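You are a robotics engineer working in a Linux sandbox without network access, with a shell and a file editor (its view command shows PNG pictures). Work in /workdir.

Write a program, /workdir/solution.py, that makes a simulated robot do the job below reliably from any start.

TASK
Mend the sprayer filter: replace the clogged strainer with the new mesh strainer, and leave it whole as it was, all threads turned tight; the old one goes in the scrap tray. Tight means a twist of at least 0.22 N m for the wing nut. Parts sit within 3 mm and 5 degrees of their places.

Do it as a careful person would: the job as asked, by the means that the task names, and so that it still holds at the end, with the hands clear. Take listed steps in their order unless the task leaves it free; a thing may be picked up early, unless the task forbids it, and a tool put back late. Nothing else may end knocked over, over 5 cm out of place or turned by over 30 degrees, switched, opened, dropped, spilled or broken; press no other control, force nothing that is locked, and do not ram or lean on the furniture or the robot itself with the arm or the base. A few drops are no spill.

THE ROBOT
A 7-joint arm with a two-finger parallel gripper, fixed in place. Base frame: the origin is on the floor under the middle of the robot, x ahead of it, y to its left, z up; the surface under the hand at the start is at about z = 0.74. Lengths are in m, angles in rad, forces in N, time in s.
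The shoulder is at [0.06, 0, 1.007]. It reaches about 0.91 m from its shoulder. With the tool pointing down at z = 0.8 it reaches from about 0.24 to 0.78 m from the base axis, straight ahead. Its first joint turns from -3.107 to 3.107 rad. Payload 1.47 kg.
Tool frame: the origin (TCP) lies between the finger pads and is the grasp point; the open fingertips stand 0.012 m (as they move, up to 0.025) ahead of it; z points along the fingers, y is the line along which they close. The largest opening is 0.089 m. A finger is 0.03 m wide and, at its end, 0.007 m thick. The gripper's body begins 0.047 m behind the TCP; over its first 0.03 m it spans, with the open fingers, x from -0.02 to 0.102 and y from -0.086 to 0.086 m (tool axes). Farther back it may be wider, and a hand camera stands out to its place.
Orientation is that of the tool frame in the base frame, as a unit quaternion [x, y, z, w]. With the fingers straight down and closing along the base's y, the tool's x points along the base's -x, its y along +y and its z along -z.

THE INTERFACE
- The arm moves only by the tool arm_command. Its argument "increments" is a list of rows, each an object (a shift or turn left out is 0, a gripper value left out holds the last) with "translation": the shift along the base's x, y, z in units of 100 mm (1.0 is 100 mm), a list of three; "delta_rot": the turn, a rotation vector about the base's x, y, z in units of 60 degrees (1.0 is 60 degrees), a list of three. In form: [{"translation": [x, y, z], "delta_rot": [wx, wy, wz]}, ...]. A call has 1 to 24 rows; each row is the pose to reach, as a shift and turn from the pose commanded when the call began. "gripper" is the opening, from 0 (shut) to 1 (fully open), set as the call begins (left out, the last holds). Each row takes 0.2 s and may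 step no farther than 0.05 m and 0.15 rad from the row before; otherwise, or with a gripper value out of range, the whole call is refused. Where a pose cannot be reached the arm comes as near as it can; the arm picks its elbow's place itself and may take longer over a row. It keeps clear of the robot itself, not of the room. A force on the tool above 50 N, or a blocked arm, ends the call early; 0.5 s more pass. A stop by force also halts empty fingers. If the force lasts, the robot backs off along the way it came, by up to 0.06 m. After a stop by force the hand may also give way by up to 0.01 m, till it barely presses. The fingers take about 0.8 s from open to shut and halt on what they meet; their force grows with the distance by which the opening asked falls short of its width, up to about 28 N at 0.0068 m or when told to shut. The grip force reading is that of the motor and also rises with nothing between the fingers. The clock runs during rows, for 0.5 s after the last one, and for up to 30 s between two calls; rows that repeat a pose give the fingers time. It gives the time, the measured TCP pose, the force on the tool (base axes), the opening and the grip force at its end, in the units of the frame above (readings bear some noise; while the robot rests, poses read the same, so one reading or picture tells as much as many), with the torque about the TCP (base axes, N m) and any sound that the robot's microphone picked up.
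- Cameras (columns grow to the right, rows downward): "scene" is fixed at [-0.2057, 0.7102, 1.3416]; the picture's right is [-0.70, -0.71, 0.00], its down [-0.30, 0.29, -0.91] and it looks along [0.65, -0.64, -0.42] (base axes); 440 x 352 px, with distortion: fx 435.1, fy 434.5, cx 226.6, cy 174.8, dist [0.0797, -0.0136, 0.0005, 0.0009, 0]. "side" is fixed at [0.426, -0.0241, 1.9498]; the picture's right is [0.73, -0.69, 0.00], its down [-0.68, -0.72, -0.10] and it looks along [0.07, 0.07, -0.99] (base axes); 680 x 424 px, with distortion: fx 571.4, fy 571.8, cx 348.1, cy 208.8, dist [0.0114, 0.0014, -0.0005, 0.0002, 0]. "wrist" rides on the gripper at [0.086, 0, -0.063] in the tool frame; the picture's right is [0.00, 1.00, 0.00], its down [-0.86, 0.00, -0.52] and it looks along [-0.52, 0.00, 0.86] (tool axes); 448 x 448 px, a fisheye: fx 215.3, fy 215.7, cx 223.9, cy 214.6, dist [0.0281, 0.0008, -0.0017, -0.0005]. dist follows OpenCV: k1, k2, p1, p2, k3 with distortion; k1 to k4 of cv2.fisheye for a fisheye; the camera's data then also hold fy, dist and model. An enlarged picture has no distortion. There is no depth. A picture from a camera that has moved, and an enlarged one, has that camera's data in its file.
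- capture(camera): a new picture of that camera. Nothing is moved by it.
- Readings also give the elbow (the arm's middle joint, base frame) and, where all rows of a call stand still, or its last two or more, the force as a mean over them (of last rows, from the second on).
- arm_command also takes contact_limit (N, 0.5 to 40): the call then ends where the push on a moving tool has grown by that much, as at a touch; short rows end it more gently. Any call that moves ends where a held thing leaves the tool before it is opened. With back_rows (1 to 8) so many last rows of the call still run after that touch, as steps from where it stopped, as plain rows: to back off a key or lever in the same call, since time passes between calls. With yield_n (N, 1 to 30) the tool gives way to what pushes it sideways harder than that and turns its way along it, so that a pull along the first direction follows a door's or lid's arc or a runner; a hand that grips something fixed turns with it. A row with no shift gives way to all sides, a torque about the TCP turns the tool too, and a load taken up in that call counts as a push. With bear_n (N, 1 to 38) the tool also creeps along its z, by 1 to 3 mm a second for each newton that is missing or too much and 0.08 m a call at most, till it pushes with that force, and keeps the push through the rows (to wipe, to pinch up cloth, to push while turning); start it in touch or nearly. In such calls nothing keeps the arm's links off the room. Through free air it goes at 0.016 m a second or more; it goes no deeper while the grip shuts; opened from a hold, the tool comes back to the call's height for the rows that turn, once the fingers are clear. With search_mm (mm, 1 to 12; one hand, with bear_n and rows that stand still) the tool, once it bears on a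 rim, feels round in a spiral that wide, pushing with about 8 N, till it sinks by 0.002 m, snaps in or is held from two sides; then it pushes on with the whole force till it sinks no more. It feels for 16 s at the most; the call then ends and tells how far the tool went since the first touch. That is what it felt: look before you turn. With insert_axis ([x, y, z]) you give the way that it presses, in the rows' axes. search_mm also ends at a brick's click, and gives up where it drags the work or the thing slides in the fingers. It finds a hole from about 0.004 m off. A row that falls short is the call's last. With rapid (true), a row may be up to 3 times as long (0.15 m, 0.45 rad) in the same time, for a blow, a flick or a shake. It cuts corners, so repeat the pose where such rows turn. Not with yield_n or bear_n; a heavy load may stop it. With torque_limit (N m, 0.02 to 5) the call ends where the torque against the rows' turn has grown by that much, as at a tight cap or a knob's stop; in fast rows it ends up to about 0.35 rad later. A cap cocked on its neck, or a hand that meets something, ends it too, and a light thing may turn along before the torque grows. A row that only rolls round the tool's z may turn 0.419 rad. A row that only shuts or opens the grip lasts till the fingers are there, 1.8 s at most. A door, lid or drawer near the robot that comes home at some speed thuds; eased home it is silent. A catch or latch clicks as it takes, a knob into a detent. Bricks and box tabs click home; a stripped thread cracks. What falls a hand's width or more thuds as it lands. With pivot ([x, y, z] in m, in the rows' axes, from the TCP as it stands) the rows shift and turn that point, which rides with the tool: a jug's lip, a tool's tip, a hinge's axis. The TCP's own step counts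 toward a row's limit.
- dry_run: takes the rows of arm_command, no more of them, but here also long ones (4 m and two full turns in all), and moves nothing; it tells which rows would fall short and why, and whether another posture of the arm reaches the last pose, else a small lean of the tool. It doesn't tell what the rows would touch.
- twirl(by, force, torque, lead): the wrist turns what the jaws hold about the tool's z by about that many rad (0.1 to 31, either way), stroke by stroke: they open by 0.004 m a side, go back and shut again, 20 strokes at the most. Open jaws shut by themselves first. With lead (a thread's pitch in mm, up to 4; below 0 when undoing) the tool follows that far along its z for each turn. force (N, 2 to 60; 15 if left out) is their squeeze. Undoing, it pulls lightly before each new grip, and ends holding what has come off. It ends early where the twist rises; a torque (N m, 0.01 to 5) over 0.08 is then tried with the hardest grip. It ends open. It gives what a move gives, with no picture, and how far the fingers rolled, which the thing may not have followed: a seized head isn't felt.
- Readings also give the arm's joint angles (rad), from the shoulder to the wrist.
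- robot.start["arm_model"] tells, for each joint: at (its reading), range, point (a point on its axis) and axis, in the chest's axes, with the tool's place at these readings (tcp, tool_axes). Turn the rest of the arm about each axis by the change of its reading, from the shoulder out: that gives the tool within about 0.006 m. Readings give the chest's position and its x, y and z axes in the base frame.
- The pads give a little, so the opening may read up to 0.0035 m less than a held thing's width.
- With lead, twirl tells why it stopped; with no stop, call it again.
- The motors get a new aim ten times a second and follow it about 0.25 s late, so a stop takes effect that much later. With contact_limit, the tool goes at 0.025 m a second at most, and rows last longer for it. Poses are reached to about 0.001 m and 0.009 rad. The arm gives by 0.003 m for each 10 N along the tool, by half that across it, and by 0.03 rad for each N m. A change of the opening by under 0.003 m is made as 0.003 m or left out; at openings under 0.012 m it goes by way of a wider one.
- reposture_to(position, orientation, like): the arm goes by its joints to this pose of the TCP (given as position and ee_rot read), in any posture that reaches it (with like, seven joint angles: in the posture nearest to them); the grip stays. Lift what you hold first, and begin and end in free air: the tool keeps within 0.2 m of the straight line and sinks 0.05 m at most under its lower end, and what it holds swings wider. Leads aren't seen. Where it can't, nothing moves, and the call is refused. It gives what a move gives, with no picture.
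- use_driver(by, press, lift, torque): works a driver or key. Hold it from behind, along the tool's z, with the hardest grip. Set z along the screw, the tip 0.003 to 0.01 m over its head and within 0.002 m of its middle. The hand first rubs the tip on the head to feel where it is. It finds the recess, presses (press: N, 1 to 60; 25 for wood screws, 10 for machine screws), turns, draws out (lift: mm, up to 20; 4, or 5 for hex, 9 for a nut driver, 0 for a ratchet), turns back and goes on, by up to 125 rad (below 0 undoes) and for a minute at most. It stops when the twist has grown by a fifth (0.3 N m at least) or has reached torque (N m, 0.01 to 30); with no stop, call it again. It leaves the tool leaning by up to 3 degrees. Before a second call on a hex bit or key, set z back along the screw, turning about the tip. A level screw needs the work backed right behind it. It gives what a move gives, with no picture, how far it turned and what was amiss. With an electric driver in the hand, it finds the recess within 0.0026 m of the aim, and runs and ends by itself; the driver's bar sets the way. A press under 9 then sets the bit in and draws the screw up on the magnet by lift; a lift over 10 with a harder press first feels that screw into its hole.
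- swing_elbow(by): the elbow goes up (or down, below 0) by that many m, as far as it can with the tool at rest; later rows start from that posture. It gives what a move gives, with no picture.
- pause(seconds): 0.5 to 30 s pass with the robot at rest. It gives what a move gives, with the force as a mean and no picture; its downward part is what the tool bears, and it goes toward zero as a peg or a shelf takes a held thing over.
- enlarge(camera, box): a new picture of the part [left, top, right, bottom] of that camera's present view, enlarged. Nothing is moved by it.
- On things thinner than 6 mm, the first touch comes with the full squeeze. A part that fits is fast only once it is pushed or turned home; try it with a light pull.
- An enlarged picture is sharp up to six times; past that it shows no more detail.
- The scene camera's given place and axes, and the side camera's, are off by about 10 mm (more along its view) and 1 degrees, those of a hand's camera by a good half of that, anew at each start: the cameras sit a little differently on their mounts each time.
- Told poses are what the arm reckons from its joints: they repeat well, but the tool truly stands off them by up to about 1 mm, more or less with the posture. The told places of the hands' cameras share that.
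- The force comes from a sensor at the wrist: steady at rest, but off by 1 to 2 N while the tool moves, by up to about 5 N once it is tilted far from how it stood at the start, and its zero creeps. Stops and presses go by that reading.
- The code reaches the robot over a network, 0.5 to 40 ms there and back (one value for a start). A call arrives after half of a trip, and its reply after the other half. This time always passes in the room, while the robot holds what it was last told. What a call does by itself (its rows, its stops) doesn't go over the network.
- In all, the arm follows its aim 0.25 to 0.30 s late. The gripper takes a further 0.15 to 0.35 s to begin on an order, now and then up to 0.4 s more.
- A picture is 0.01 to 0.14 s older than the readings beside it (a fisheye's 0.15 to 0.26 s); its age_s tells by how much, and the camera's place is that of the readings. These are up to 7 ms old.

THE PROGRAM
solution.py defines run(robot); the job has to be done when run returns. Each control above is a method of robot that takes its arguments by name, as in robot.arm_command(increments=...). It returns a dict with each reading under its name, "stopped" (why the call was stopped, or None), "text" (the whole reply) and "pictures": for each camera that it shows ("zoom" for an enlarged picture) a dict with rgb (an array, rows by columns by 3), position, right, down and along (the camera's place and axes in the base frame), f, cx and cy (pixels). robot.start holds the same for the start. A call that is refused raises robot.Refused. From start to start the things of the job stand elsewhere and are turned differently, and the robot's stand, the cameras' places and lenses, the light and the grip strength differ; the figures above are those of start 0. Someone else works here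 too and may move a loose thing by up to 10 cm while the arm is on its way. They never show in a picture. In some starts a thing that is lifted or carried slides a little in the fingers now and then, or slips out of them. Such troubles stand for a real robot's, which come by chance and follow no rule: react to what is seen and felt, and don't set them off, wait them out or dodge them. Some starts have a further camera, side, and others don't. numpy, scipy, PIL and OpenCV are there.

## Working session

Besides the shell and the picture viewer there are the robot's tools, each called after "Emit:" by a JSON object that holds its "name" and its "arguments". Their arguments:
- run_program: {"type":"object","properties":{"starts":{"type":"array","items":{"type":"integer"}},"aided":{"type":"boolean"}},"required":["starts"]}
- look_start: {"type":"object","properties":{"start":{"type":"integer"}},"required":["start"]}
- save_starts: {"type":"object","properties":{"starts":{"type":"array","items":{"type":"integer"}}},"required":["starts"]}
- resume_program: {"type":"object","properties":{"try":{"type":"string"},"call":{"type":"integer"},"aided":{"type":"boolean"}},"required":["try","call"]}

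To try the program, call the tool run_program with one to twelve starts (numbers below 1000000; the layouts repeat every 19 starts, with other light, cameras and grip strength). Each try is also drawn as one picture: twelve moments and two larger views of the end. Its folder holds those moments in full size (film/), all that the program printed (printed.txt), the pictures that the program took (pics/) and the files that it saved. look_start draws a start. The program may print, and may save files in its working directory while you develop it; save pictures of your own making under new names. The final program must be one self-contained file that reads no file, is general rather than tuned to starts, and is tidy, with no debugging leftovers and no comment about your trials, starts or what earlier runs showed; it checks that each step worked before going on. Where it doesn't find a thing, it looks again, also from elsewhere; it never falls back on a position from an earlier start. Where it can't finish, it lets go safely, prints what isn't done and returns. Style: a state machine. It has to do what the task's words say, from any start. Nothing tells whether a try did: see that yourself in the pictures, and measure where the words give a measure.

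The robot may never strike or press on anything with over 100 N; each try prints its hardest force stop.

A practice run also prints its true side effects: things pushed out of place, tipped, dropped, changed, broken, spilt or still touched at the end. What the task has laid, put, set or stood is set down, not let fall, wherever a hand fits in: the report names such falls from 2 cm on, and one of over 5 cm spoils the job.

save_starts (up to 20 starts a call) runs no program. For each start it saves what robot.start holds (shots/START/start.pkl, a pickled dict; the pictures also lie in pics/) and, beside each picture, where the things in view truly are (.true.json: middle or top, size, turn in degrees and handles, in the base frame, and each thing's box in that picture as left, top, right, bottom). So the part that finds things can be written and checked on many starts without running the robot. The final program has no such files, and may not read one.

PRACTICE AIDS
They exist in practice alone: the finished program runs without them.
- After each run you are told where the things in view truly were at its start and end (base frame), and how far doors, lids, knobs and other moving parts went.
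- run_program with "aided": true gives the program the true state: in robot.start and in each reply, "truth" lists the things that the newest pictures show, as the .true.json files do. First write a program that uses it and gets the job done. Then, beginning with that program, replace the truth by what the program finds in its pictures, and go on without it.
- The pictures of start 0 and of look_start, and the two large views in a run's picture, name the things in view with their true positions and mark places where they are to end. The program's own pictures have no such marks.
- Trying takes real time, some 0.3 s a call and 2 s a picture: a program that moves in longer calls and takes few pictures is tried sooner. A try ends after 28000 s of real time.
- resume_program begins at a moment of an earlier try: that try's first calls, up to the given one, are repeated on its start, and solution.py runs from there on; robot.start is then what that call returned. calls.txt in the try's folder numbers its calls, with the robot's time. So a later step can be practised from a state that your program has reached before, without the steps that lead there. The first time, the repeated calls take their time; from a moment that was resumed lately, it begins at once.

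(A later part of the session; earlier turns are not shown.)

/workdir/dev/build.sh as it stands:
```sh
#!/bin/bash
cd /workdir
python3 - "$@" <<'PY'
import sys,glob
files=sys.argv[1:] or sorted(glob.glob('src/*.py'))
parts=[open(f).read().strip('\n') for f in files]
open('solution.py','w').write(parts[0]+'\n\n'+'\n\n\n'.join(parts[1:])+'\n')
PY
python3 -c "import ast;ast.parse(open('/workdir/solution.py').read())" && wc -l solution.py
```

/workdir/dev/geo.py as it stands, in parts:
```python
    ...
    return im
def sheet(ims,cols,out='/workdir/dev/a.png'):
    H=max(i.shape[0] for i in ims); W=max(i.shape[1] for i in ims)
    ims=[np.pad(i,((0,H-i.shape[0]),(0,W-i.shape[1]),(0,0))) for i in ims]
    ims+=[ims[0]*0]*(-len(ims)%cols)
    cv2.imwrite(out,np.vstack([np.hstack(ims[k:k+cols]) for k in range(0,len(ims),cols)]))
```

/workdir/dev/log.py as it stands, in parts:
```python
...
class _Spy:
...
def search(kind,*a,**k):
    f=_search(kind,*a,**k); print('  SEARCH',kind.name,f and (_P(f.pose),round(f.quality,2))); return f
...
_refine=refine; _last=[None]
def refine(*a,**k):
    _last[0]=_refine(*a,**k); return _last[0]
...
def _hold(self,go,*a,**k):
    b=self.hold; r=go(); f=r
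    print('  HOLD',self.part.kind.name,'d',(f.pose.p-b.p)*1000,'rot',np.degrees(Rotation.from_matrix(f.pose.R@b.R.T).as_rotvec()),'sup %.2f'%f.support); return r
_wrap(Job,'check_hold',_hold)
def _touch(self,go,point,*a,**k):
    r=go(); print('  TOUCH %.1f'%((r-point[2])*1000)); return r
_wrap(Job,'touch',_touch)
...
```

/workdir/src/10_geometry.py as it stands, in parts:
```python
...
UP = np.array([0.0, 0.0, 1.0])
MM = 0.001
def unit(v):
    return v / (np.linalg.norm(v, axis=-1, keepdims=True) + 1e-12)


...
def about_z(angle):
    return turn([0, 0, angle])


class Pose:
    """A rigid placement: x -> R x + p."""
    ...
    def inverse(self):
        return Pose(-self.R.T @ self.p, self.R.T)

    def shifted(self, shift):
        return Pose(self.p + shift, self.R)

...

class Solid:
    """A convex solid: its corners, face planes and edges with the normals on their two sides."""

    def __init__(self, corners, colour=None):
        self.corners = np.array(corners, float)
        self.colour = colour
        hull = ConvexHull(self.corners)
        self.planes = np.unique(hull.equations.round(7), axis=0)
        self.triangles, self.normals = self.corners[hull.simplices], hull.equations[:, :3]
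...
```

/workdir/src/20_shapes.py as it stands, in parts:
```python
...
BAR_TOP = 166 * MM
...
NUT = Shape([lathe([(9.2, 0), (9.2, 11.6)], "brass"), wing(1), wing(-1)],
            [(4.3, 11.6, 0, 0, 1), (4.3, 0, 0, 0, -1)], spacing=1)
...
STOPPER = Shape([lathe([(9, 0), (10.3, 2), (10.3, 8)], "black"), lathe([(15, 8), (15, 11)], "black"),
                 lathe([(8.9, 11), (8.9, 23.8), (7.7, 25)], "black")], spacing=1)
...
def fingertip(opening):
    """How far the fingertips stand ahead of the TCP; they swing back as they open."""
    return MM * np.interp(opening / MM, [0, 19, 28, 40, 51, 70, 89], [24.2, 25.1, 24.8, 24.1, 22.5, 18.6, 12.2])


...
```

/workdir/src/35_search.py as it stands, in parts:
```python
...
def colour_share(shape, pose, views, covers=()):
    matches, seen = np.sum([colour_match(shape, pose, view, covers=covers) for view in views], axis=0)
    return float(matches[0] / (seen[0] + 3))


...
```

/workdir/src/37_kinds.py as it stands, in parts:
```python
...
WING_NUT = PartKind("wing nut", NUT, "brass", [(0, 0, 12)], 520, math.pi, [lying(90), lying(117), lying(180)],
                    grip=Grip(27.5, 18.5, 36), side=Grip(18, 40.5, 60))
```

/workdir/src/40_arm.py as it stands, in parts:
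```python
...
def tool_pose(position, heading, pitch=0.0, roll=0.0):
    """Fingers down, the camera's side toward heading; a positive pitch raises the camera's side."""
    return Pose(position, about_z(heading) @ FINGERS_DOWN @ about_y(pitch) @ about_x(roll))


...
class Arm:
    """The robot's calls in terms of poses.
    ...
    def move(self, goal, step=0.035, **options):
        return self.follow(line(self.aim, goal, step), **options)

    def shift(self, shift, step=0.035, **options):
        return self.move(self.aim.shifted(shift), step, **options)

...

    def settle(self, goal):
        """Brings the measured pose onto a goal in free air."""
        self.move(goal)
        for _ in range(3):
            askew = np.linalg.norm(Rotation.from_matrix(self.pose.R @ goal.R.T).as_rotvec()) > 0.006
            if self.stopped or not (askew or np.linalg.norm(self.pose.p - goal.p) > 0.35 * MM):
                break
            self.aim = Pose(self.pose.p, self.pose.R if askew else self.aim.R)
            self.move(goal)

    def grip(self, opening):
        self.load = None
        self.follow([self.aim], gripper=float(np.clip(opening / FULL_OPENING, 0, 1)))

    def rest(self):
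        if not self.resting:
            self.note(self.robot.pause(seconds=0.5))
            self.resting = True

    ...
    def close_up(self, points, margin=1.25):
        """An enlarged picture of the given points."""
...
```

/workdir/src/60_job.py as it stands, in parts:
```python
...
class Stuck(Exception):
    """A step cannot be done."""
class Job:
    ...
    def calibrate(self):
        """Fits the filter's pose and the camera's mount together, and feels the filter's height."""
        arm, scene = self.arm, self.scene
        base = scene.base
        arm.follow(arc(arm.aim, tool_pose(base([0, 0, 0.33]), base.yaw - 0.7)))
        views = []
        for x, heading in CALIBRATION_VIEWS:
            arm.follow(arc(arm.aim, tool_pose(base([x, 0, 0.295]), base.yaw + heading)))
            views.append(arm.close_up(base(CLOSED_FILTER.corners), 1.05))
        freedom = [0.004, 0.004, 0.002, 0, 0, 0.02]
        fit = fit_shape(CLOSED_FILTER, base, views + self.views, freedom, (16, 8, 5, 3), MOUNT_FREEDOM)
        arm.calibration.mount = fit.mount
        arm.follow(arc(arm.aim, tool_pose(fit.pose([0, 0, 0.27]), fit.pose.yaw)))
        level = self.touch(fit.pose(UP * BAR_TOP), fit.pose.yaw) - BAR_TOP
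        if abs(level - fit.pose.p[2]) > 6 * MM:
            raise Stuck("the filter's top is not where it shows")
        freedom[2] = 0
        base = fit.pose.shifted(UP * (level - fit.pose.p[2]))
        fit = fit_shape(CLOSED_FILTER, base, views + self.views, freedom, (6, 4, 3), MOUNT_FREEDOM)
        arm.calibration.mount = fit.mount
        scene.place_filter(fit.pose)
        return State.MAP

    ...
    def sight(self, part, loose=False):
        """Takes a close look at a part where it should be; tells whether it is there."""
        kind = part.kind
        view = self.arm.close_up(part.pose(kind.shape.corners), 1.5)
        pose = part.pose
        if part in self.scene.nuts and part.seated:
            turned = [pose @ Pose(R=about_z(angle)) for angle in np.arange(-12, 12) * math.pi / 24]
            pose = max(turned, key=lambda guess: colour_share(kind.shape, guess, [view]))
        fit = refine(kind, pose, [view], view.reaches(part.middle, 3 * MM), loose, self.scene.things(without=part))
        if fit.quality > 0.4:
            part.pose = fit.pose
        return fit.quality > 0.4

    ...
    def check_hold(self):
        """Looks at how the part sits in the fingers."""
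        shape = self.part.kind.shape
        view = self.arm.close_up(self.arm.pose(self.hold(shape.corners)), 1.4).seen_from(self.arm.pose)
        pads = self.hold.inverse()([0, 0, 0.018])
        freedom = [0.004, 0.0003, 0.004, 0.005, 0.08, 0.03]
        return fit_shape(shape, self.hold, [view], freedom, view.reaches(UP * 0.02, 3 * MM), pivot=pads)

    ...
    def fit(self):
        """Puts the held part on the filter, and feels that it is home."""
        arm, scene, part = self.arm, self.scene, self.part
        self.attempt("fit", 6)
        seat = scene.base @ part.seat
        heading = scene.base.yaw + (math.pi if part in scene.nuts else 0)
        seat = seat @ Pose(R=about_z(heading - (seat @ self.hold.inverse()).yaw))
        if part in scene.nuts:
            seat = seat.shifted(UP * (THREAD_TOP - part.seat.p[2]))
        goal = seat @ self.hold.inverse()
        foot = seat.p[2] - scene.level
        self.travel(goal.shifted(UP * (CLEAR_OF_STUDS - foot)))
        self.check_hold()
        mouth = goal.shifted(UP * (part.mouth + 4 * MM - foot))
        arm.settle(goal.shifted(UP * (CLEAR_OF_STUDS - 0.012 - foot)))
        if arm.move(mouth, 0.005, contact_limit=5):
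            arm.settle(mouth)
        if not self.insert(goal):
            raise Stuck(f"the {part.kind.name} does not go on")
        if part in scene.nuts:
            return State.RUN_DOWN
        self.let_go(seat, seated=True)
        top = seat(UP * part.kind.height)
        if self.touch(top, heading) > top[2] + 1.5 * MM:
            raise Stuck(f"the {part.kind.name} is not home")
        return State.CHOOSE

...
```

```bash
cd /workdir && head -18 runs/020_start0/printed.txt | cut -c1-260; ls runs/020_start0/pics | tail -4; grep -il "stopper\|hat" runs/0{0,1}*/printed.txt | head -20
```

```text
   #1 capture
[-0.706, 0.708, -0.002, -0.001]
['stopped', 'text', '2.61 times; it has an f, cx and cy of its own', 'pictures']
axis 0
   #2 t558 arm_c1 (520.9 70.2 912.4 y-90.2 t0.3) F [-0.2  0.5 -0.2] Tz 0.02 w17.7   
   #3 t559 arm_c1 (521.0 70.2 912.4 y-90.2 t0.3) F [-0.1  0.4 -0.1] Tz 0.01 w17.7   
   #4 t560 arm_c1 (521.6 70.9 912.4 y-90.1 t0.3) F [-0.1  0.4  0. ] Tz 0.01 w17.7   
   #5 t560 arm_c1 (522.1 70.5 912.5 y-90.1 t0.3) F [0.2 0.5 0.3] Tz 0.01 w17.7   
   #6 t561 arm_c1 (522.2 70.2 912.3 y-90.2 t0.3) F [-0.1  0.5  0.1] Tz 0.01 w17.7   
   #7 t562 arm_c1 (522.2 70.2 912.4 y-90.2 t0.3) F [-0.1  0.5 -0.1] Tz 0.01 w17.7   
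   #8 t562 arm_c1 (522.2 70.2 912.4 y-90.2 t0.3) F [-0.1  0.5  0. ] Tz 0.01 w17.7   
   #9 t563 arm_c1 (522.2 70.2 912.4 y-90.2 t0.3) F [-0.1  0.5 -0.1] Tz 0.01 w17.7   
   #10 t564 arm_c1 (522.2 70.2 912.4 y-90.2 t0.3) F [-0.2  0.4  0. ] Tz 0.01 w17.7   
   #11 t565 arm_c1 (522.2 70.2 912.4 y-90.2 t0.3) F [-0.1  0.4 -0.1] Tz 0.01 w17.7   
   #12 t565 arm_c1 (521.6 70.5 912.5 y-90.2 t0.3) F [-0.6  0.3 -0.1] Tz 0.02 w17.7   
   #13 t566 arm_c1 (521.5 70.9 912.6 y-90.2 t0.3) F [-0.2  0.3  0. ] Tz 0.02 w17.7   
   #14 t567 arm_c1 (520.7 70.0 912.5 y-90.2 t0.3) F [-0.3  0.2  0. ] Tz 0.02 w17.7   
   #15 t568 arm_c1 (520.8 70.2 912.5 y-90.2 t0.3) F [-0.2  0.3  0. ] Tz 0.02 w17.7   
472_zoom.json
472_zoom.png
512_zoom.json
512_zoom.png
runs/009_start0/printed.txt
runs/010_start0/printed.txt
runs/011_start0/printed.txt
runs/012_start0/printed.txt
runs/019_start0/printed.txt
```

```bash
cd /workdir && for r in 009 010 011 012; do echo == $r; grep -i -A14 "stopper\|hat" runs/${r}_start0/printed.txt | grep -v "^   {" | cut -c1-190 | sed 's/stopped in row.*/STOP/' | head -44; done | head -120
```

```text
== 009
    strainer stopper [0.52, 0.07, 0.875] [0.03, 0.03, 0.025] -90.0 0 [0.862, 0.887]
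    filter housing [0.58, 0.241, 0.794] [0.051, 0.051, 0.108] -86.0 0 [0.74, 0.848]
    clamp bar [0.38, 0.05, 0.746] [0.128, 0.026, 0.012] -90.0 0 [0.74, 0.752]
    wing nut [0.38, 0.22, 0.753] [0.041, 0.019, 0.026] 91.0 0 [0.74, 0.766]
    wing nut [0.38, 0.15, 0.753] [0.041, 0.019, 0.026] 91.0 0 [0.74, 0.766]
    clogged strainer [0.52, 0.07, 0.832] [0.028, 0.028, 0.076] -90.0 0 [0.794, 0.87]
    scrap tray None [0.158, 0.118] -85.0 None None
    peg block [0.401, -0.124, 0.758] [0.07, 0.07, 0.036] -56.0 0 [0.74, 0.776]
    scrap tray [0.455, 0.379, 0.76] [0.17, 0.13, 0.04] -85.0 0 [0.74, 0.78]
    leaflet [0.696, -0.242, 0.873] [0.42, 0.193, 0.265] -82.0 0 [0.74, 1.005]
== 010
    strainer stopper [0.52, 0.07, 0.904] [0.03, 0.03, 0.025] -90.0 0 [0.892, 0.917]
    clogged strainer [0.52, 0.07, 0.832] [0.028, 0.028, 0.076] -90.0 0 [0.794, 0.87]
mv[0.46   0.18   0.7685]{'contact_limit': 2} t 298.4 p [0.4605 0.1805 0.7786] yaw 89.8 F [-0.4, -0.2, 0.1] T [0.03, -0.02, 0.0] w 0.0177 gf 28.7 STOP
    strainer stopper [0.461, 0.18, 0.753] [0.03, 0.03, 0.025] -90.0 0 [0.74, 0.765]
mv[0.52  0.07  0.878]{'contact_limit': 3} t 308.9 p [0.5197 0.0694 0.8782] yaw 90.0 F [-0.1, 0.1, -0.2] T [0.0, -0.01, 0.01] w 0.0504 gf 0.1  
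grip 0.0000 t 310.3 p [0.5197 0.0693 0.8782] yaw 90.0 F [-0.27, 0.0, -0.05] T [0.0, -0.01, 0.0] w 0.0279 gf 27.8  
mv[0.52  0.07  0.881] t 311.2 p [0.5193 0.0692 0.8814] yaw 90.0 F [-0.3, 0.1, -0.2] T [0.01, -0.04, 0.0] w 0.0279 gf 28.1  
mv[0.52  0.07  0.885] t 312.2 p [0.5197 0.0702 0.8847] yaw 90.0 F [-0.2, 0.0, -0.4] T [0.01, -0.03, 0.0] w 0.0279 gf 28.1  
mv[0.52 0.07 0.89] t 313.1 p [0.5197 0.0702 0.8903] yaw 90.0 F [-0.4, 0.2, -0.5] T [-0.01, -0.06, 0.0] w 0.0279 gf 27.5  
mv[0.52 0.07 0.95] t 316.0 p [0.519  0.0695 0.95  ] yaw 90.0 F [-0.4, 0.2, -0.3] T [-0.02, -0.05, -0.01] w 0.0279 gf 27.9  
    strainer stopper [0.461, 0.18, 0.753] [0.03, 0.03, 0.025] -90.0 0 [0.74, 0.765]
    clogged strainer [0.519, 0.07, 0.904] [0.028, 0.028, 0.076] -90.0 0 [0.866, 0.942]
mv[0.455 0.379 0.818]{'contact_limit': 2} t 323.4 p [0.4542 0.379  0.8278] yaw 90.0 F [-0.3, 0.0, 0.1] T [-0.03, -0.02, 0.0] w 0.0276 gf 27.6 STOP
    clogged strainer [0.454, 0.379, 0.782] [0.028, 0.028, 0.076] -100.0 0 [0.744, 0.82]
== 011
    strainer stopper [0.52, 0.07, 0.879] [0.03, 0.03, 0.025] -90.0 0 [0.866, 0.891]
grip 0.0000 t 382.3 p [0.5794 0.2399 0.8393] yaw 90.1 F [-0.09, 0.58, 0.14] T [-0.05, -0.01, 0.0] w 0.0507 gf 27.8  
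mv[0.52  0.07  0.879]{'contact_limit': 6} t 396.0 p [0.5199 0.0699 0.8877] yaw 90.1 F [-0.2, 0.4, -1.8] T [-0.04, -0.01, 0.0] w 0.0507 gf 27.9 STOP
    filter housing [0.52, 0.07, 0.842] [0.051, 0.051, 0.108] -90.0 1 [0.788, 0.896]
grip 0.0000 t 407.4 p [0.3791 0.0503 0.7673] yaw 90.2 F [-0.36, 0.29, 0.25] T [-0.04, -0.05, 0.01] w 0.0261 gf 27.5  
mv[0.52  0.07  0.915]{'contact_limit': 6} t 415.7 p [0.5198 0.0698 0.9225] yaw 90.2 F [-0.2, 0.3, -0.8] T [-0.03, -0.01, 0.01] w 0.0261 gf 27.9 STOP
    clamp bar [0.52, 0.07, 0.901] [0.128, 0.026, 0.012] -90.0 0 [0.895, 0.907]
grip 0.0000 t 427.1 p [0.38   0.2202 0.7681] yaw 90.1 F [-0.25, 0.5, -0.17] T [-0.06, -0.01, 0.01] w 0.0189 gf 28.0  
Traceback (most recent call last):
  File "solution.py", line 91, in run
    pick(a,0.38,0.22,0.7675,0.04); a.move([x,y,1.05],rv=np.array([0,0,math.pi]),rstep=0.4); put(a,x,y,0.96,0.935,0,'nut',3)
== 012
    strainer stopper [0.521, 0.07, 0.875] [0.03, 0.03, 0.025] -90.0 0 [0.862, 0.887]
  up 0.9015 [0.5209 0.0704 0.9016] [-0.31, 0.45, -0.22]
  up 0.9025 [0.5211 0.0702 0.9026] [-0.3, 0.41, -0.3]
  up 0.9035 [0.5209 0.0703 0.9036] [-0.28, 0.46, -0.36]
  up 0.9045 [0.5211 0.0705 0.9048] [-0.28, 0.47, -0.24]
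  up 0.9055 [0.521  0.0704 0.9057] [-0.28, 0.61, -0.34]
  up 0.9065 [0.5209 0.0703 0.9066] [-0.36, 0.52, -0.23]
mv[0.52  0.07  0.895]{'contact_limit': 6} t 393.5 p [0.5214 0.0705 0.9022] yaw 90.0 F [-0.1, 0.4, 0.5] T [-0.03, -0.06, 0.01] w 0.0177 gf 28.0 STOP
mv[0.52  0.07  0.895]{'contact_limit': 15} t 394.9 p [0.5213 0.0702 0.9014] yaw 90.0 F [-1.5, 0.8, 10.3] T [-0.05, -0.04, 0.0] w 0.0177 gf 28.0  
grip 0.0400 t 396.7 p [0.5211 0.0701 0.9013] yaw 90.0 F [-0.5, 0.42, 0.25] T [-0.06, -0.06, 0.0] w 0.0405 gf 0.1  
mv[0.52 0.07 1.  ] t 397.8 p [0.5192 0.0697 0.9998] yaw 90.0 F [-0.1, 0.1, -0.5] T [0.0, 0.01, 0.0] w 0.0405 gf 0.1  
    strainer stopper [0.521, 0.07, 0.875] [0.03, 0.03, 0.025] -90.0 0 [0.863, 0.888]
grip 0.0000 t 406.9 p [0.5796 0.2395 0.839 ] yaw 90.1 F [-0.1, 0.27, 0.09] T [-0.03, -0.02, 0.0] w 0.0507 gf 27.8  
mv[0.52  0.07  0.879]{'contact_limit': 6} t 420.7 p [0.5201 0.0697 0.8848] yaw 90.1 F [-0.8, 0.4, 0.3] T [-0.08, -0.03, 0.01] w 0.0507 gf 27.9 STOP
   0.8838 [0.5191 0.0696 0.8849] [0.44, 0.46, -0.17] [-0.08, -0.03, -0.01] []
   0.8828 [0.5193 0.0696 0.8849] [-0.06, 0.33, 2.34] [-0.08, -0.04, 0.02] []
   0.8818 [0.5194 0.0696 0.8849] [-1.11, 0.3, 4.55] [-0.04, 0.09, -0.02] []
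   0.8808 [0.5195 0.0697 0.8849] [-2.12, 0.14, 6.44] [-0.1, -0.03, 0.01] []
   0.8798 [0.5197 0.0698 0.8846] [-2.99, -0.04, 8.27] [-0.09, 0.18, 0.06] []
   0.8788 [0.5199 0.0699 0.8846] [-3.68, -0.15, 9.99] [-0.05, 0.08, 0.03] []
    filter housing [0.519, 0.07, 0.84] [0.051, 0.051, 0.108] -90.0 0 [0.786, 0.894]
grip 0.0000 t 439.1 p [0.3791 0.0499 0.7665] yaw 90.0 F [-0.27, 0.53, 0.2] T [-0.08, -0.02, -0.01] w 0.0261 gf 27.5  
mv[0.52  0.07  0.915]{'contact_limit': 6} t 447.6 p [0.5203 0.0701 0.9204] yaw 90.0 F [-0.1, 0.3, 0.1] T [-0.03, 0.03, 0.01] w 0.0261 gf 27.8 STOP
    clamp bar [0.52, 0.07, 0.9] [0.128, 0.026, 0.012] -90.0 0 [0.894, 0.906]
grip 0.0000 t 458.6 p [0.3789 0.2193 0.7671] yaw 90.2 F [-0.12, 0.42, -0.12] T [-0.04, 0.0, 0.01] w 0.0189 gf 27.8  
mv[0.52  0.118 0.935]{'contact_limit': 3} t 468.1 p [0.5201 0.1182 0.9407] yaw -90.1 F [0.6, 0.6, 0.4] T [-0.01, 0.01, 0.01] w 0.0189 gf 27.6 STOP
```

```bash
cd /workdir && cat > dev/e4.py <<'E'
def run(robot):
    r=_Spy(robot); arm=Arm(r)
    R=tool_pose([0,0,0],-math.pi/2).R
    for x,y in ((520,68.5),(519,68.5),(519,69.5),(520,67.5),(518,68.5),(521.5,70)):
        arm.move(Pose([x*MM,y*MM,0.914],R)); arm.move(Pose([x*MM,y*MM,0.896],R),0.002,contact_limit=3)
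        if x<521: arm.shift(0.012*UP)
    arm.grip(0.04); arm.shift(0.03*UP); arm.grip(0)
    arm.close_up(Pose([0.52,0.07,0.86])(STOPPER.corners),2)
    arm.move(Pose([.52,.07,.922],R))
    arm.shift(-0.02*UP,0.002,contact_limit=3)
    for k in range(8):
        arm.shift(-1.2*MM*UP)
    arm.shift(0.02*UP)
    arm.shift(-0.02*UP,0.002,contact_limit=3)
E
dev/build.sh src/*.py dev/log.py dev/e4.py
```

```text
1531 solution.py
```

Emit:
{"name": "resume_program", "arguments": {"try": "019_start0", "call": 423}}

```text
start 0: the program ran to its end; ended at 593 s after 35 calls; force stops 0; side effects: none; picture: runs/021_start0/film.png
truly, at the start (base frame, m): mesh strainer middle [0.397, -0.067, 0.778], turned -146.0 degrees; filter housing middle [0.52, 0.07, 0.84], turned -90.0 degrees; clamp bar middle [0.52, 0.07, 0.9], turned -90.0 degrees; wing nut middle [0.52, 0.118, 0.919], turned -90.0 degrees; wing nut middle [0.52, 0.022, 0.919], turned -90.0 degrees; scrap tray top [0.455, 0.379, 0.744], turned -85.0 degrees
truly, at the end (base frame, m): mesh strainer middle [0.52, 0.07, 0.832], turned 137.0 degrees; strainer stopper middle [0.521, 0.071, 0.875], turned 133.0 degrees; filter housing middle [0.346, 0.256, 0.794], turned -150.0 degrees; clamp bar middle [0.616, 0.256, 0.746], turned -150.0 degrees; wing nut middle [0.653, 0.131, 0.753], turned 169.0 degrees; wing nut middle [0.384, 0.149, 0.753], turned 17.0 degrees; clogged strainer middle [0.454, 0.383, 0.782], turned -150.0 degrees; scrap tray top [0.455, 0.379, 0.744], turned -85.0 degrees; peg block middle [0.401, -0.124, 0.758], turned -56.0 degrees; scrap tray middle [0.455, 0.379, 0.76], turned -85.0 degrees; leaflet middle [0.696, -0.242, 0.873], turned -82.0 degrees
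0.01 w17.7   
   #12 t571 arm_c10 (520.2 66.9 904.4 y-89.7 t0.2) F [-0.3  0.4  0.7] Tz 0.02 w17.7 {'contact_limit': 3} stopped in row 8: the force on the tool changed by as much as was aske 
   #13 t572 arm_c1 (519.8 67.0 917.0 y-89.7 t0.3) F [-0.1  0.5 -0.1] Tz 0.01 w17.1   
   #14 t572 arm_c1 (517.9 68.4 914.0 y-90.2 t0.4) F [-0.3  0.6 -0.1] Tz 0.0 w17.1   
   #15 t574 arm_c10 (518.2 68.4 907.5 y-90.2 t0.5) F [-0.3  0.4  0.8] Tz 0.01 w17.1 {'contact_limit': 3} stopped in row 6: the force on the tool changed by as much as was aske 
   #16 t575 arm_c1 (517.0 68.3 919.0 y-90.2 t0.3) F [-0.3  0.4  0.1] Tz 0.01 w17.1   
   #17 t576 arm_c1 (520.6 70.6 913.7 y-90.2 t0.2) F [-0.3  0.5  0.1] Tz 0.01 w17.1   
   #18 t577 arm_c10 (521.0 70.1 907.4 y-90.2 t0.3) F [0.  0.4 0.4] Tz 0.02 w17.1 {'contact_limit': 3} stopped in row 5: the force on the tool changed by as much as was aske 
   #19 t578 arm_c1 (521.0 70.1 907.4 y-90.2 t0.3) F [-0.13  0.45  0.19] Tz 0.02 w40.5 {'gripper': 0.45}  
   #20 t579 arm_c1 (520.0 70.0 937.8 y-90.2 t0.3) F [-0.2  0.6 -0.1] Tz 0.01 w40.5   
   #21 t580 arm_c1 (520.1 70.0 938.0 y-90.2 t0.3) F [-0.15  0.56  0.01] Tz 0.02 w0.0 {'gripper': 0.0}  
   #22 t582 pause (520.1 70.0 938.0 y-90.2 t0.3) F [-0.16  0.55 -0.01] Tz 0.01 w0.0 {'seconds': 0.5}  
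   #23 enlarge
   #24 t582 arm_c1 (519.5 70.1 922.3 y-89.7 t0.3) F [-0.3  1.1  0.1] Tz 0.0 w0.0   
   #25 t584 arm_c11 (520.1 70.1 914.6 y-89.8 t0.3) F [-0.2  0.7  0. ] Tz 0.01 w0.0 {'contact_limit': 3} stopped in row 7: the force on the tool changed by as much as was aske 
   #26 t585 arm_c1 (520.2 70.1 914.5 y-89.9 t0.5) F [-0.4  0.5  1.8] Tz 0.01 w0.0   
   #27 t586 arm_c1 (520.4 70.1 914.4 y-89.9 t0.5) F [-0.6  0.2  3.5] Tz 0.02 w0.0   
   #28 t586 arm_c1 (520.4 69.8 914.3 y-89.8 t0.6) F [-0.5  0.9  4.7] Tz 0.02 w0.0   
   #29 t587 arm_c1 (520.8 70.0 913.0 y-89.9 t0.5) F [-0.8  0.4  5.2] Tz 0.01 w0.0   
   #30 t588 arm_c1 (520.5 70.0 913.0 y-89.9 t0.7) F [-0.1  0.1  6.5] Tz 0.01 w0.0   
   #31 t588 arm_c1 (520.5 70.1 912.9 y-89.9 t0.7) F [-0.7  0.2  8. ] Tz 0.01 w0.0   
   #32 t589 arm_c1 (520.7 70.1 912.9 y-89.9 t0.7) F [-1.4 -0.1  9.7] Tz 0.01 w0.0   
   #33 t590 arm_c1 (521.0 70.2 911.9 y-89.9 t0.7) F [-1.5 -0.2 10.2] Tz 0.02 w0.0   
   #34 t591 arm_c1 (519.8 69.8 924.5 y-89.8 t0.4) F [-0.2  0.4 -0.2] Tz 0.01 w0.0   
   #35 t593 arm_c11 (520.1 70.0 911.6 y-89.8 t0.4) F [-0.8  0.2  0.4] Tz 0.01 w0.0 {'contact_limit': 3} stopped in row 10: the force on the tool changed by as much as was ask
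```

```bash
cd /workdir && cut -c1-110 runs/021_start0/printed.txt | head -18
```

```text
   #1 capture
   #2 t558 arm_c1 (519.5 68.4 913.8 y-89.6 t0.4) F [-0.2  0.4 -0.1] Tz 0.02 w17.7   
   #3 t560 arm_c10 (519.9 68.5 904.4 y-89.7 t0.4) F [-0.3  0.3  0.4] Tz 0.01 w17.7 {'contact_limit': 3} stoppe
   #4 t561 arm_c1 (519.3 68.4 916.0 y-89.7 t0.4) F [-0.2  0.4 -0.1] Tz 0.02 w17.7   
   #5 t562 arm_c1 (519.1 68.7 914.0 y-90.2 t0.3) F [-0.3  0.7 -0.2] Tz 0.02 w17.7   
   #6 t564 arm_c10 (519.3 69.0 904.3 y-90.2 t0.2) F [-0.2  0.5  0.3] Tz 0.02 w17.7 {'contact_limit': 3} stoppe
   #7 t564 arm_c1 (518.2 68.9 916.5 y-90.2 t0.2) F [-0.1  0.7  0. ] Tz 0.02 w17.7   
   #8 t565 arm_c1 (518.9 69.1 913.9 y-90.2 t0.5) F [-0.2  0.4 -0.3] Tz 0.01 w17.7   
   #9 t567 arm_c10 (518.9 69.9 904.3 y-90.2 t0.5) F [-0.3  0.1  0.4] Tz 0.02 w17.7 {'contact_limit': 3} stoppe
   #10 t568 arm_c1 (518.0 69.2 916.3 y-90.2 t0.5) F [-0.1  0.4  0. ] Tz 0.01 w17.7   
   #11 t569 arm_c1 (519.5 66.5 914.4 y-89.7 t0.2) F [-0.3  0.4  0. ] Tz 0.01 w17.7   
   #12 t571 arm_c10 (520.2 66.9 904.4 y-89.7 t0.2) F [-0.3  0.4  0.7] Tz 0.02 w17.7 {'contact_limit': 3} stopp
   #13 t572 arm_c1 (519.8 67.0 917.0 y-89.7 t0.3) F [-0.1  0.5 -0.1] Tz 0.01 w17.1   
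   #14 t572 arm_c1 (517.9 68.4 914.0 y-90.2 t0.4) F [-0.3  0.6 -0.1] Tz 0.0 w17.1   
   #15 t574 arm_c10 (518.2 68.4 907.5 y-90.2 t0.5) F [-0.3  0.4  0.8] Tz 0.01 w17.1 {'contact_limit': 3} stopp
   #16 t575 arm_c1 (517.0 68.3 919.0 y-90.2 t0.3) F [-0.3  0.4  0.1] Tz 0.01 w17.1   
   #17 t576 arm_c1 (520.6 70.6 913.7 y-90.2 t0.2) F [-0.3  0.5  0.1] Tz 0.01 w17.1   
   #18 t577 arm_c10 (521.0 70.1 907.4 y-90.2 t0.3) F [0.  0.4 0.4] Tz 0.02 w17.1 {'contact_limit': 3} stopped 
```

```bash
cd /workdir && cat > dev/ed.py <<'E'
import re
def sub(f,a,b):
    f='/workdir/src/'+f if '/' not in f else f
    s=open(f).read(); assert a in s,(f,a); open(f,'w').write(s.replace(a,b,1))
def method(f,name,text,indent='    '):
    """replace a whole def"""
    f='/workdir/src/'+f
    s=open(f).read()
    m=re.search(r'^%sdef %s\(.*\n(?:(?:%s    .*|)\n)*?(?=\n*(?:%s\S|\S|\Z))'%(indent,name,indent,indent),s,re.M); assert m,(f,name)
    open(f,'w').write(s[:m.start()]+(text.strip('\n')+'\n' if text.strip() else '')+s[m.end():])
E
python3 - <<'E'
import sys; sys.path.insert(0,'/workdir/dev')
from ed import *
method('40_arm.py','settle','''
    def settle(self, goal):
        """Goes to a goal in free air, and takes out any drift between the aim and the measured pose."""
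        if apart(self.aim, goal, 0.2 * MM, 0.003):
            self.move(goal)
        if not self.stopped and apart(self.pose, goal, 1.3 * MM, 0.013):
            self.aim = self.pose
            self.move(goal)
''')
sub('10_geometry.py','''class Solid:''','''def apart(one, other, distance, angle):
    """Whether two poses differ by more than a distance or an angle."""
    return np.linalg.norm(one.p - other.p) > distance or Rotation.from_matrix(one.R @ other.R.T).magnitude() > angle


class Solid:''')
sub('35_search.py','''def refine(''','''def best_turn(shape, pose, view):
    """The pose turned about its own axis to where the shape's colour matches best."""
    turned = [pose @ Pose(R=about_z(angle)) for angle in np.arange(-15, 15) * math.pi / 30]
    return max(turned, key=lambda guess: colour_share(shape, guess, [view]))


def refine(''')
sub('60_job.py','''        pose = part.pose
        if part in self.scene.nuts and part.seated:
            turned = [pose @ Pose(R=about_z(angle)) for angle in np.arange(-12, 12) * math.pi / 24]
            pose = max(turned, key=lambda guess: colour_share(kind.shape, guess, [view]))
''','''        pose = best_turn(NUT, part.pose, view) if kind is WING_NUT else part.pose
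''')
sub('60_job.py','''        pads = self.hold.inverse()([0, 0, 0.018])
''','''        if shape is NUT:
            self.hold = best_turn(NUT, self.hold, view)
        pads = self.hold.inverse()([0, 0, 0.018])
''')
sub('60_job.py','0.005, 0.08, 0.03]','0.005, 0.08, 0.1]')
method('60_job.py','touch','''
    def touch(self, point, heading):
        """Brings the shut fingers down on a point from above; tells how much higher they met something."""
        arm = self.arm
        if arm.width > 2 * MM:
            arm.grip(0)
        goal = tool_pose(point + UP * fingertip(0), heading)
        if arm.move(goal.shifted(0.008 * UP), 0.005, contact_limit=4):
            arm.move(goal.shifted(-0.008 * UP), 0.002, contact_limit=3)
        return arm.pose.p[2] - goal.p[2]

    def press_home(self, part, heading):
        """Feels the top of a part that was just fitted, pressing ever harder while it stands high."""
        top = part.pose(UP * part.kind.height)
        gap = self.touch(top, heading)
        for depth in (5 * MM, 8 * MM, 11 * MM):
            if 0.8 * MM < gap < 7 * MM:
                self.arm.shift(-(gap + depth) * UP, 0.002)
                self.arm.shift((gap + depth + 0.005) * UP)
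                gap = self.touch(top, heading)
        self.arm.shift(0.03 * UP)
        return abs(gap) < 1.6 * MM
''')
sub('60_job.py','''        level = self.touch(fit.pose(UP * BAR_TOP), fit.pose.yaw) - BAR_TOP
        if abs(level - fit.pose.p[2]) > 6 * MM:
            raise Stuck("the filter's top is not where it shows")
        freedom[2] = 0
        base = fit.pose.shifted(UP * (level - fit.pose.p[2]))
''','''        gap = self.touch(fit.pose(UP * BAR_TOP), fit.pose.yaw)
        arm.shift(0.04 * UP)
        if abs(gap) > 6 * MM:
            raise Stuck("the filter's top is not where it shows")
        freedom[2] = 0
        base = fit.pose.shifted(gap * UP)
''')
sub('60_job.py','''        if not self.insert(goal):''','''        if not self.insert(goal, 2 * MM if part in scene.nuts else 5.8 * MM):''')
sub('60_job.py','''        top = seat(UP * part.kind.height)
        if self.touch(top, heading) > top[2] + 1.5 * MM:
''','''        if not self.press_home(part, heading):
''')
method('60_job.py','insert','''
    def insert(self, goal, slack):
        """Lowers the held part to within slack of its seat; where it catches, goes the way that it is pushed."""
        arm = self.arm
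        arm.rest()
        free, aside = arm.force, np.zeros(3)
        for count in range(16):
            arm.move(goal.shifted(aside - 4 * MM * UP), 0.002, contact_limit=3)
            height = arm.pose.p[2]
            if height < goal.p[2] + 1.5 * MM:
                return True
            arm.shift(-2.5 * MM * UP)
            arm.rest()
            push = (arm.force - free) * [1, 1, 0]
            if arm.pose.p[2] < height - 1.2 * MM:
                aside += push / 6000
                continue
            if height < goal.p[2] + slack:
                arm.shift(2 * MM * UP)
                return True
            spiral = about_z(2.4 * count) @ [0.8 * MM * math.sqrt(count + 1), 0, 0]
            aside = aside + 0.9 * MM * unit(push) if np.linalg.norm(push) > 1.5 else spiral
            arm.move(Pose([*arm.aim.p[:2], height + 3 * MM], arm.aim.R))
            arm.move(Pose([*(goal.p + aside)[:2], height + 3 * MM], goal.R))
        return False
''')
sub('dev/log.py',"print('  TOUCH %.1f'%((r-point[2])*1000))","print('  TOUCH %.1f'%(r*1000))")
sub('dev/log.py',"b=self.hold; r=go(); f=r\n","r=go(); f=r; b=self.hold\n")
E
dev/build.sh src/*.py dev/log.py; grep -n -A8 "def settle" src/40_arm.py
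```

```text
1533 solution.py
125:    def settle(self, goal):
126-        """Goes to a goal in free air, and takes out any drift between the aim and the measured pose."""
127-        if apart(self.aim, goal, 0.2 * MM, 0.003):
128-            self.move(goal)
129-        if not self.stopped and apart(self.pose, goal, 1.3 * MM, 0.013):
130-            self.aim = self.pose
131-            self.move(goal)
132-
133-    def grip(self, opening):
```

Emit:
{"name": "run_program", "arguments": {"starts": [0,1,2]}}

```text
start 0: the program ran to its end; ended at 917 s after 638 calls; force stops 0; side effects: none; picture: runs/022_start0/film.png
truly, at the start (base frame, m): mesh strainer middle [0.397, -0.067, 0.778], turned -146.0 degrees; filter housing middle [0.52, 0.07, 0.84], turned -90.0 degrees; clamp bar middle [0.52, 0.07, 0.9], turned -90.0 degrees; wing nut middle [0.52, 0.118, 0.919], turned -90.0 degrees; wing nut middle [0.52, 0.022, 0.919], turned -90.0 degrees; scrap tray top [0.455, 0.379, 0.744], turned -85.0 degrees
truly, at the end (base frame, m): mesh strainer middle [0.52, 0.07, 0.832], turned 146.0 degrees; filter housing middle [0.52, 0.07, 0.84], turned 68.0 degrees; clamp bar middle [0.52, 0.07, 0.9], turned 90.0 degrees; wing nut middle [0.52, 0.118, 0.919], turned -106.0 degrees; wing nut middle [0.52, 0.022, 0.919], turned -99.0 degrees; clogged strainer middle [0.454, 0.38, 0.782], turned -149.0 degrees; scrap tray top [0.455, 0.379, 0.744], turned -85.0 degrees; scrap tray middle [0.455, 0.379, 0.76], turned -85.0 degrees; peg block middle [0.401, -0.124, 0.758], turned -56.0 degrees
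 stopped in row 2: the torque grew by the amount asked; the commanded p 
   #624 t903 arm_c22 (520.4 119.5 934.5 y73.7 t0.1) F [ 0.1 -0.1  0. ] Tz 0.01 w18.9 {'torque_limit': 0.1} stopped in row 2: the torque grew by the amount asked; the commanded p 
   #625 t904 arm_c22 (520.7 119.4 934.5 y61.1 t0.1) F [-0.1  0.4  0. ] Tz -0.13 w18.3 {'torque_limit': 0.1} stopped in row 3: the torque grew by the amount asked; the commanded p 
   #626 t905 arm_c20 (520.9 119.4 934.4 y59.8 t0.1) F [ 0.   0.5 -0.1] Tz -0.1 w18.3 {'torque_limit': 0.1} stopped in row 2: the torque grew by the amount asked; the commanded p 
   #627 t906 arm_c20 (521.0 119.4 934.4 y58.2 t0.1) F [ 0.   0.2 -0.1] Tz -0.06 w18.3 {'torque_limit': 0.1} stopped in row 2: the torque grew by the amount asked; the commanded p 
   #628 t907 arm_c20 (521.0 119.4 934.4 y57.2 t0.1) F [-0.1  0.2  0. ] Tz -0.03 w18.3 {'torque_limit': 0.1} stopped in row 2: the torque grew by the amount asked; the commanded p 
   #629 t908 arm_c20 (521.1 119.5 934.3 y56.3 t0.1) F [ 0.3 -0.1 -0.2] Tz -0.04 w18.3 {'torque_limit': 0.1} stopped in row 2: the torque grew by the amount asked; the commanded p 
   #630 t909 arm_c20 (521.2 119.6 934.4 y55.9 t0.3) F [ 0.3  0.4 -0.1] Tz 0.03 w18.9 {'torque_limit': 0.1} stopped in row 2: the torque grew by the amount asked; the commanded p 
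   #631 t909 arm_c20 (521.3 119.8 934.4 y55.0 t0.3) F [ 0.3  0.6 -0.2] Tz 0.0 w18.9 {'torque_limit': 0.1} stopped in row 2: the torque grew by the amount asked; the commanded p 
   #632 t910 arm_c20 (521.4 119.9 934.4 y54.4 t0.2) F [ 0.4  0.7 -0.1] Tz 0.03 w18.9 {'torque_limit': 0.1} stopped in row 2: the torque grew by the amount asked; the commanded p 
   #633 t911 arm_c19 (521.4 119.9 934.3 y53.2 t0.3) F [-0.4  0.4  0. ] Tz 0.05 w18.9 {'torque_limit': 0.1} stopped in row 2: the torque grew by the amount asked; the commanded p 
   #634 t912 arm_c19 (521.3 119.8 934.3 y52.4 t0.4) F [-0.4 -0.3 -0.2] Tz 0.12 w18.9 {'torque_limit': 0.1} stopped in row 2: the torque grew by the amount asked; the commanded p 
   #635 t912 arm_c1 (520.7 119.6 934.3 y47.1 t0.8) F [-1.9 -1.4 -0.2] Tz 0.8 w20.1   
   #636 t915 arm_c1 (521.4 120.2 933.3 y45.5 t0.4) F [-0.58 -0.28 -0.22] Tz 0.01 w49.5 {'gripper': 0.563}  
   #637 t916 arm_c2 (521.5 119.5 977.2 y45.5 t0.4) F [ 0.   0.3 -0.4] Tz 0.01 w49.5   
STATE CHOOSE  #637
STATE INSPECT  #637
   #638 t917 arm_c3 (521.2 119.8 1077.0 y45.6 t0.4) F [ 0.1  0.2 -0.4] Tz 0.02 w49.5   
The filter is mended.
.
.
.
.
.
.
.
.
.
.
.
.

start 1: the program ran to its end; ended at 933 s after 631 calls; force stops 1, the hardest at 70 N; side effects: none; picture: runs/022_start1/film.png
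truly, at the start (base frame, m): mesh strainer middle [0.547, 0.327, 0.778], turned 123.0 degrees; filter housing middle [0.46, 0.488, 0.84], turned -45.0 degrees; clamp bar middle [0.46, 0.488, 0.9], turned -45.0 degrees; wing nut middle [0.426, 0.522, 0.919], turned -45.0 degrees; wing nut middle [0.493, 0.454, 0.919], turned -45.0 degrees; scrap tray top [0.208, 0.623, 0.744], turned -80.0 degrees
truly, at the end (base frame, m): mesh strainer middle [0.46, 0.488, 0.832], turned 56.0 degrees; filter housing middle [0.46, 0.488, 0.84], turned 133.0 degrees; clamp bar middle [0.46, 0.488, 0.9], turned 135.0 degrees; wing nut middle [0.426, 0.522, 0.919], turned -71.0 degrees; wing nut middle [0.493, 0.454, 0.919], turned -36.0 degrees; clogged strainer middle [0.207, 0.623, 0.782], turned -92.0 degrees; scrap tray top [0.208, 0.623, 0.744], turned -80.0 degrees; scrap tray middle [0.208, 0.623, 0.76], turned -80.0 degrees
} stopped in row 2: the torque grew by the amount asked; the commanded p 
   #617 t921 arm_c20 (424.9 522.7 932.8 y98.2 t0.2) F [-0.3  0.   0.2] Tz -0.02 w18.8 {'torque_limit': 0.1} stopped in row 2: the torque grew by the amount asked; the commanded p 
   #618 t921 arm_c20 (424.9 522.7 932.8 y97.3 t0.2) F [-0.1  0.2  0.3] Tz -0.04 w18.8 {'torque_limit': 0.1} stopped in row 2: the torque grew by the amount asked; the commanded p 
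   #619 t922 arm_c20 (424.9 522.8 932.8 y95.9 t0.2) F [ 0.3  0.2 -0.4] Tz -0.07 w18.8 {'torque_limit': 0.1} stopped in row 2: the torque grew by the amount asked; the commanded p 
   #620 t923 arm_c20 (424.9 522.8 932.8 y95.2 t0.2) F [-0.1  0.2 -0.6] Tz -0.03 w18.8 {'torque_limit': 0.1} stopped in row 2: the torque grew by the amount asked; the commanded p 
   #621 t924 arm_c20 (424.8 523.0 932.8 y94.1 t0.2) F [-0.6  0.2 -0.5] Tz -0.04 w18.8 {'torque_limit': 0.1} stopped in row 2: the torque grew by the amount asked; the commanded p 
   #622 t925 arm_c20 (424.8 523.0 932.8 y93.2 t0.2) F [-0.3  0.   0.5] Tz -0.02 w18.8 {'torque_limit': 0.1} stopped in row 2: the torque grew by the amount asked; the commanded p 
   #623 t925 arm_c20 (424.8 523.0 932.7 y92.9 t0.2) F [0.1 0.2 0. ] Tz -0.01 w18.8 {'torque_limit': 0.1} stopped in row 2: the torque grew by the amount asked; the commanded p 
   #624 t926 arm_c19 (424.9 522.9 932.6 y92.3 t0.2) F [ 0.   0.4 -0.2] Tz -0.01 w18.8 {'torque_limit': 0.1} stopped in row 2: the torque grew by the amount asked; the commanded p 
   #625 t927 arm_c19 (425.1 522.6 932.2 y91.5 t0.1) F [0.4 0.1 0.2] Tz 0.03 w18.8 {'torque_limit': 0.1} stopped in row 2: the torque grew by the amount asked; the commanded p 
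   #626 t928 arm_c19 (425.1 522.5 931.7 y89.8 t0.2) F [-0.3 -0.3  0.4] Tz 0.06 w18.8 {'torque_limit': 0.1} stopped in row 2: the torque grew by the amount asked; the commanded p 
   #627 t929 arm_c19 (425.1 522.7 931.2 y88.9 t0.3) F [ 0.8  1.3 -0.1] Tz 0.07 w18.8 {'torque_limit': 0.1} stopped in row 2: the torque grew by the amount asked; the commanded p 
   #628 t929 arm_c1 (425.0 522.3 931.2 y82.9 t0.4) F [-0.8 -2.2  0.7] Tz 0.5 w19.2   
   #629 t931 arm_c1 (425.0 522.2 931.2 y81.9 t0.1) F [ 0.05 -0.22 -0.28] Tz -0.01 w50.4 {'gripper': 0.563}  
   #630 t932 arm_c2 (424.9 522.7 976.4 y81.9 t0.2) F [0.1 0.2 0. ] Tz -0.02 w50.4   
STATE CHOOSE  #630
STATE INSPECT  #630
   #631 t933 arm_c3 (424.9 522.9 1075.1 y81.8 t0.2) F [-0.4  0.2 -0.8] Tz -0.01 w50.4   
The filter is mended.
.
.
.
.
.
.
.
.
.
.
.
.

start 2: the program ran to its end; ended at 987 s after 690 calls; force stops 0; side effects: none; picture: runs/022_start2/film.png
truly, at the start (base frame, m): mesh strainer middle [0.458, -0.134, 0.778], turned 65.0 degrees; filter housing middle [0.52, 0.02, 0.84], turned -90.0 degrees; clamp bar middle [0.52, 0.02, 0.9], turned -90.0 degrees; wing nut middle [0.52, 0.068, 0.919], turned -90.0 degrees; wing nut middle [0.52, -0.028, 0.919], turned -90.0 degrees; scrap tray top [0.465, 0.253, 0.744], turned -56.0 degrees
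truly, at the end (base frame, m): mesh strainer middle [0.52, 0.02, 0.832], turned -5.0 degrees; filter housing middle [0.52, 0.02, 0.84], turned 88.0 degrees; clamp bar middle [0.52, 0.02, 0.9], turned 91.0 degrees; wing nut middle [0.52, 0.068, 0.919], turned 67.0 degrees; wing nut middle [0.52, -0.028, 0.919], turned -97.0 degrees; clogged strainer middle [0.466, 0.254, 0.782], turned -150.0 degrees; scrap tray top [0.465, 0.253, 0.744], turned -56.0 degrees; scrap tray middle [0.465, 0.253, 0.76], turned -56.0 degrees
torque_limit': 0.1} stopped in row 2: the torque grew by the amount asked; the commanded p 
   #676 t974 arm_c20 (522.0 69.7 935.6 y46.5 t0.4) F [ 0.7 -0.1  1. ] Tz -0.08 w18.9 {'torque_limit': 0.1} stopped in row 2: the torque grew by the amount asked; the commanded p 
   #677 t975 arm_c20 (522.1 69.8 935.6 y46.2 t0.5) F [0.1 0.5 0.7] Tz -0.09 w18.9 {'torque_limit': 0.1} stopped in row 2: the torque grew by the amount asked; the commanded p 
   #678 t976 arm_c19 (522.2 70.4 935.5 y45.8 t0.7) F [1.2 1.3 0.6] Tz -0.03 w18.9 {'torque_limit': 0.1} stopped in row 2: the torque grew by the amount asked; the commanded p 
   #679 t977 arm_c19 (522.2 70.3 935.5 y45.5 t0.7) F [0.3 0.1 1. ] Tz -0.06 w18.9 {'torque_limit': 0.1} stopped in row 2: the torque grew by the amount asked; the commanded p 
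   #680 t977 arm_c19 (522.2 70.3 935.5 y45.3 t0.8) F [-0.2  0.2  0.4] Tz -0.02 w18.9 {'torque_limit': 0.1} stopped in row 2: the torque grew by the amount asked; the commanded p 
   #681 t978 arm_c19 (522.1 70.3 935.5 y45.0 t0.8) F [-0.2 -0.5  0.9] Tz -0.02 w18.9 {'torque_limit': 0.1} stopped in row 2: the torque grew by the amount asked; the commanded p 
   #682 t979 arm_c19 (522.1 70.2 935.5 y44.6 t0.9) F [-0.3 -0.4  1. ] Tz -0.03 w18.9 {'torque_limit': 0.1} stopped in row 2: the torque grew by the amount asked; the commanded p 
   #683 t980 arm_c19 (522.0 70.2 935.5 y44.1 t1.0) F [-0.3 -0.3  0.7] Tz 0.02 w18.9 {'torque_limit': 0.1} stopped in row 2: the torque grew by the amount asked; the commanded p 
   #684 t981 arm_c19 (522.0 70.2 935.5 y43.9 t1.2) F [ 0.  -0.5  0.5] Tz 0.01 w18.9 {'torque_limit': 0.1} stopped in row 2: the torque grew by the amount asked; the commanded p 
   #685 t981 arm_c19 (521.9 70.3 935.5 y43.7 t1.4) F [-0.1 -0.3  0.9] Tz 0.03 w18.9 {'torque_limit': 0.1} stopped in row 2: the torque grew by the amount asked; the commanded p 
   #686 t982 arm_c19 (522.0 70.4 935.5 y43.6 t1.4) F [ 0.3 -0.1  0.6] Tz 0.08 w18.9 {'torque_limit': 0.1} stopped in row 2: the torque grew by the amount asked; the commanded p 
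   #687 t983 arm_c1 (521.7 70.3 935.6 y38.0 t1.8) F [-0.2 -0.6  0.7] Tz 0.67 w20.8   
   #688 t984 arm_c1 (521.9 70.1 935.6 y36.6 t1.4) F [ 0.32 -0.15  0.6 ] Tz -0.03 w50.5 {'gripper': 0.563}  
   #689 t985 arm_c2 (521.6 70.3 979.3 y36.6 t1.4) F [0.1 0.1 0.5] Tz -0.03 w50.5   
STATE CHOOSE  #689
STATE INSPECT  #689
   #690 t987 arm_c3 (521.7 70.4 1079.9 y36.6 t1.4) F [ 0.6 -0.1  0.2] Tz -0.04 w50.5   
The filter is mended.
.
.
.
.
.
.
.
.
.
.
.
.
```

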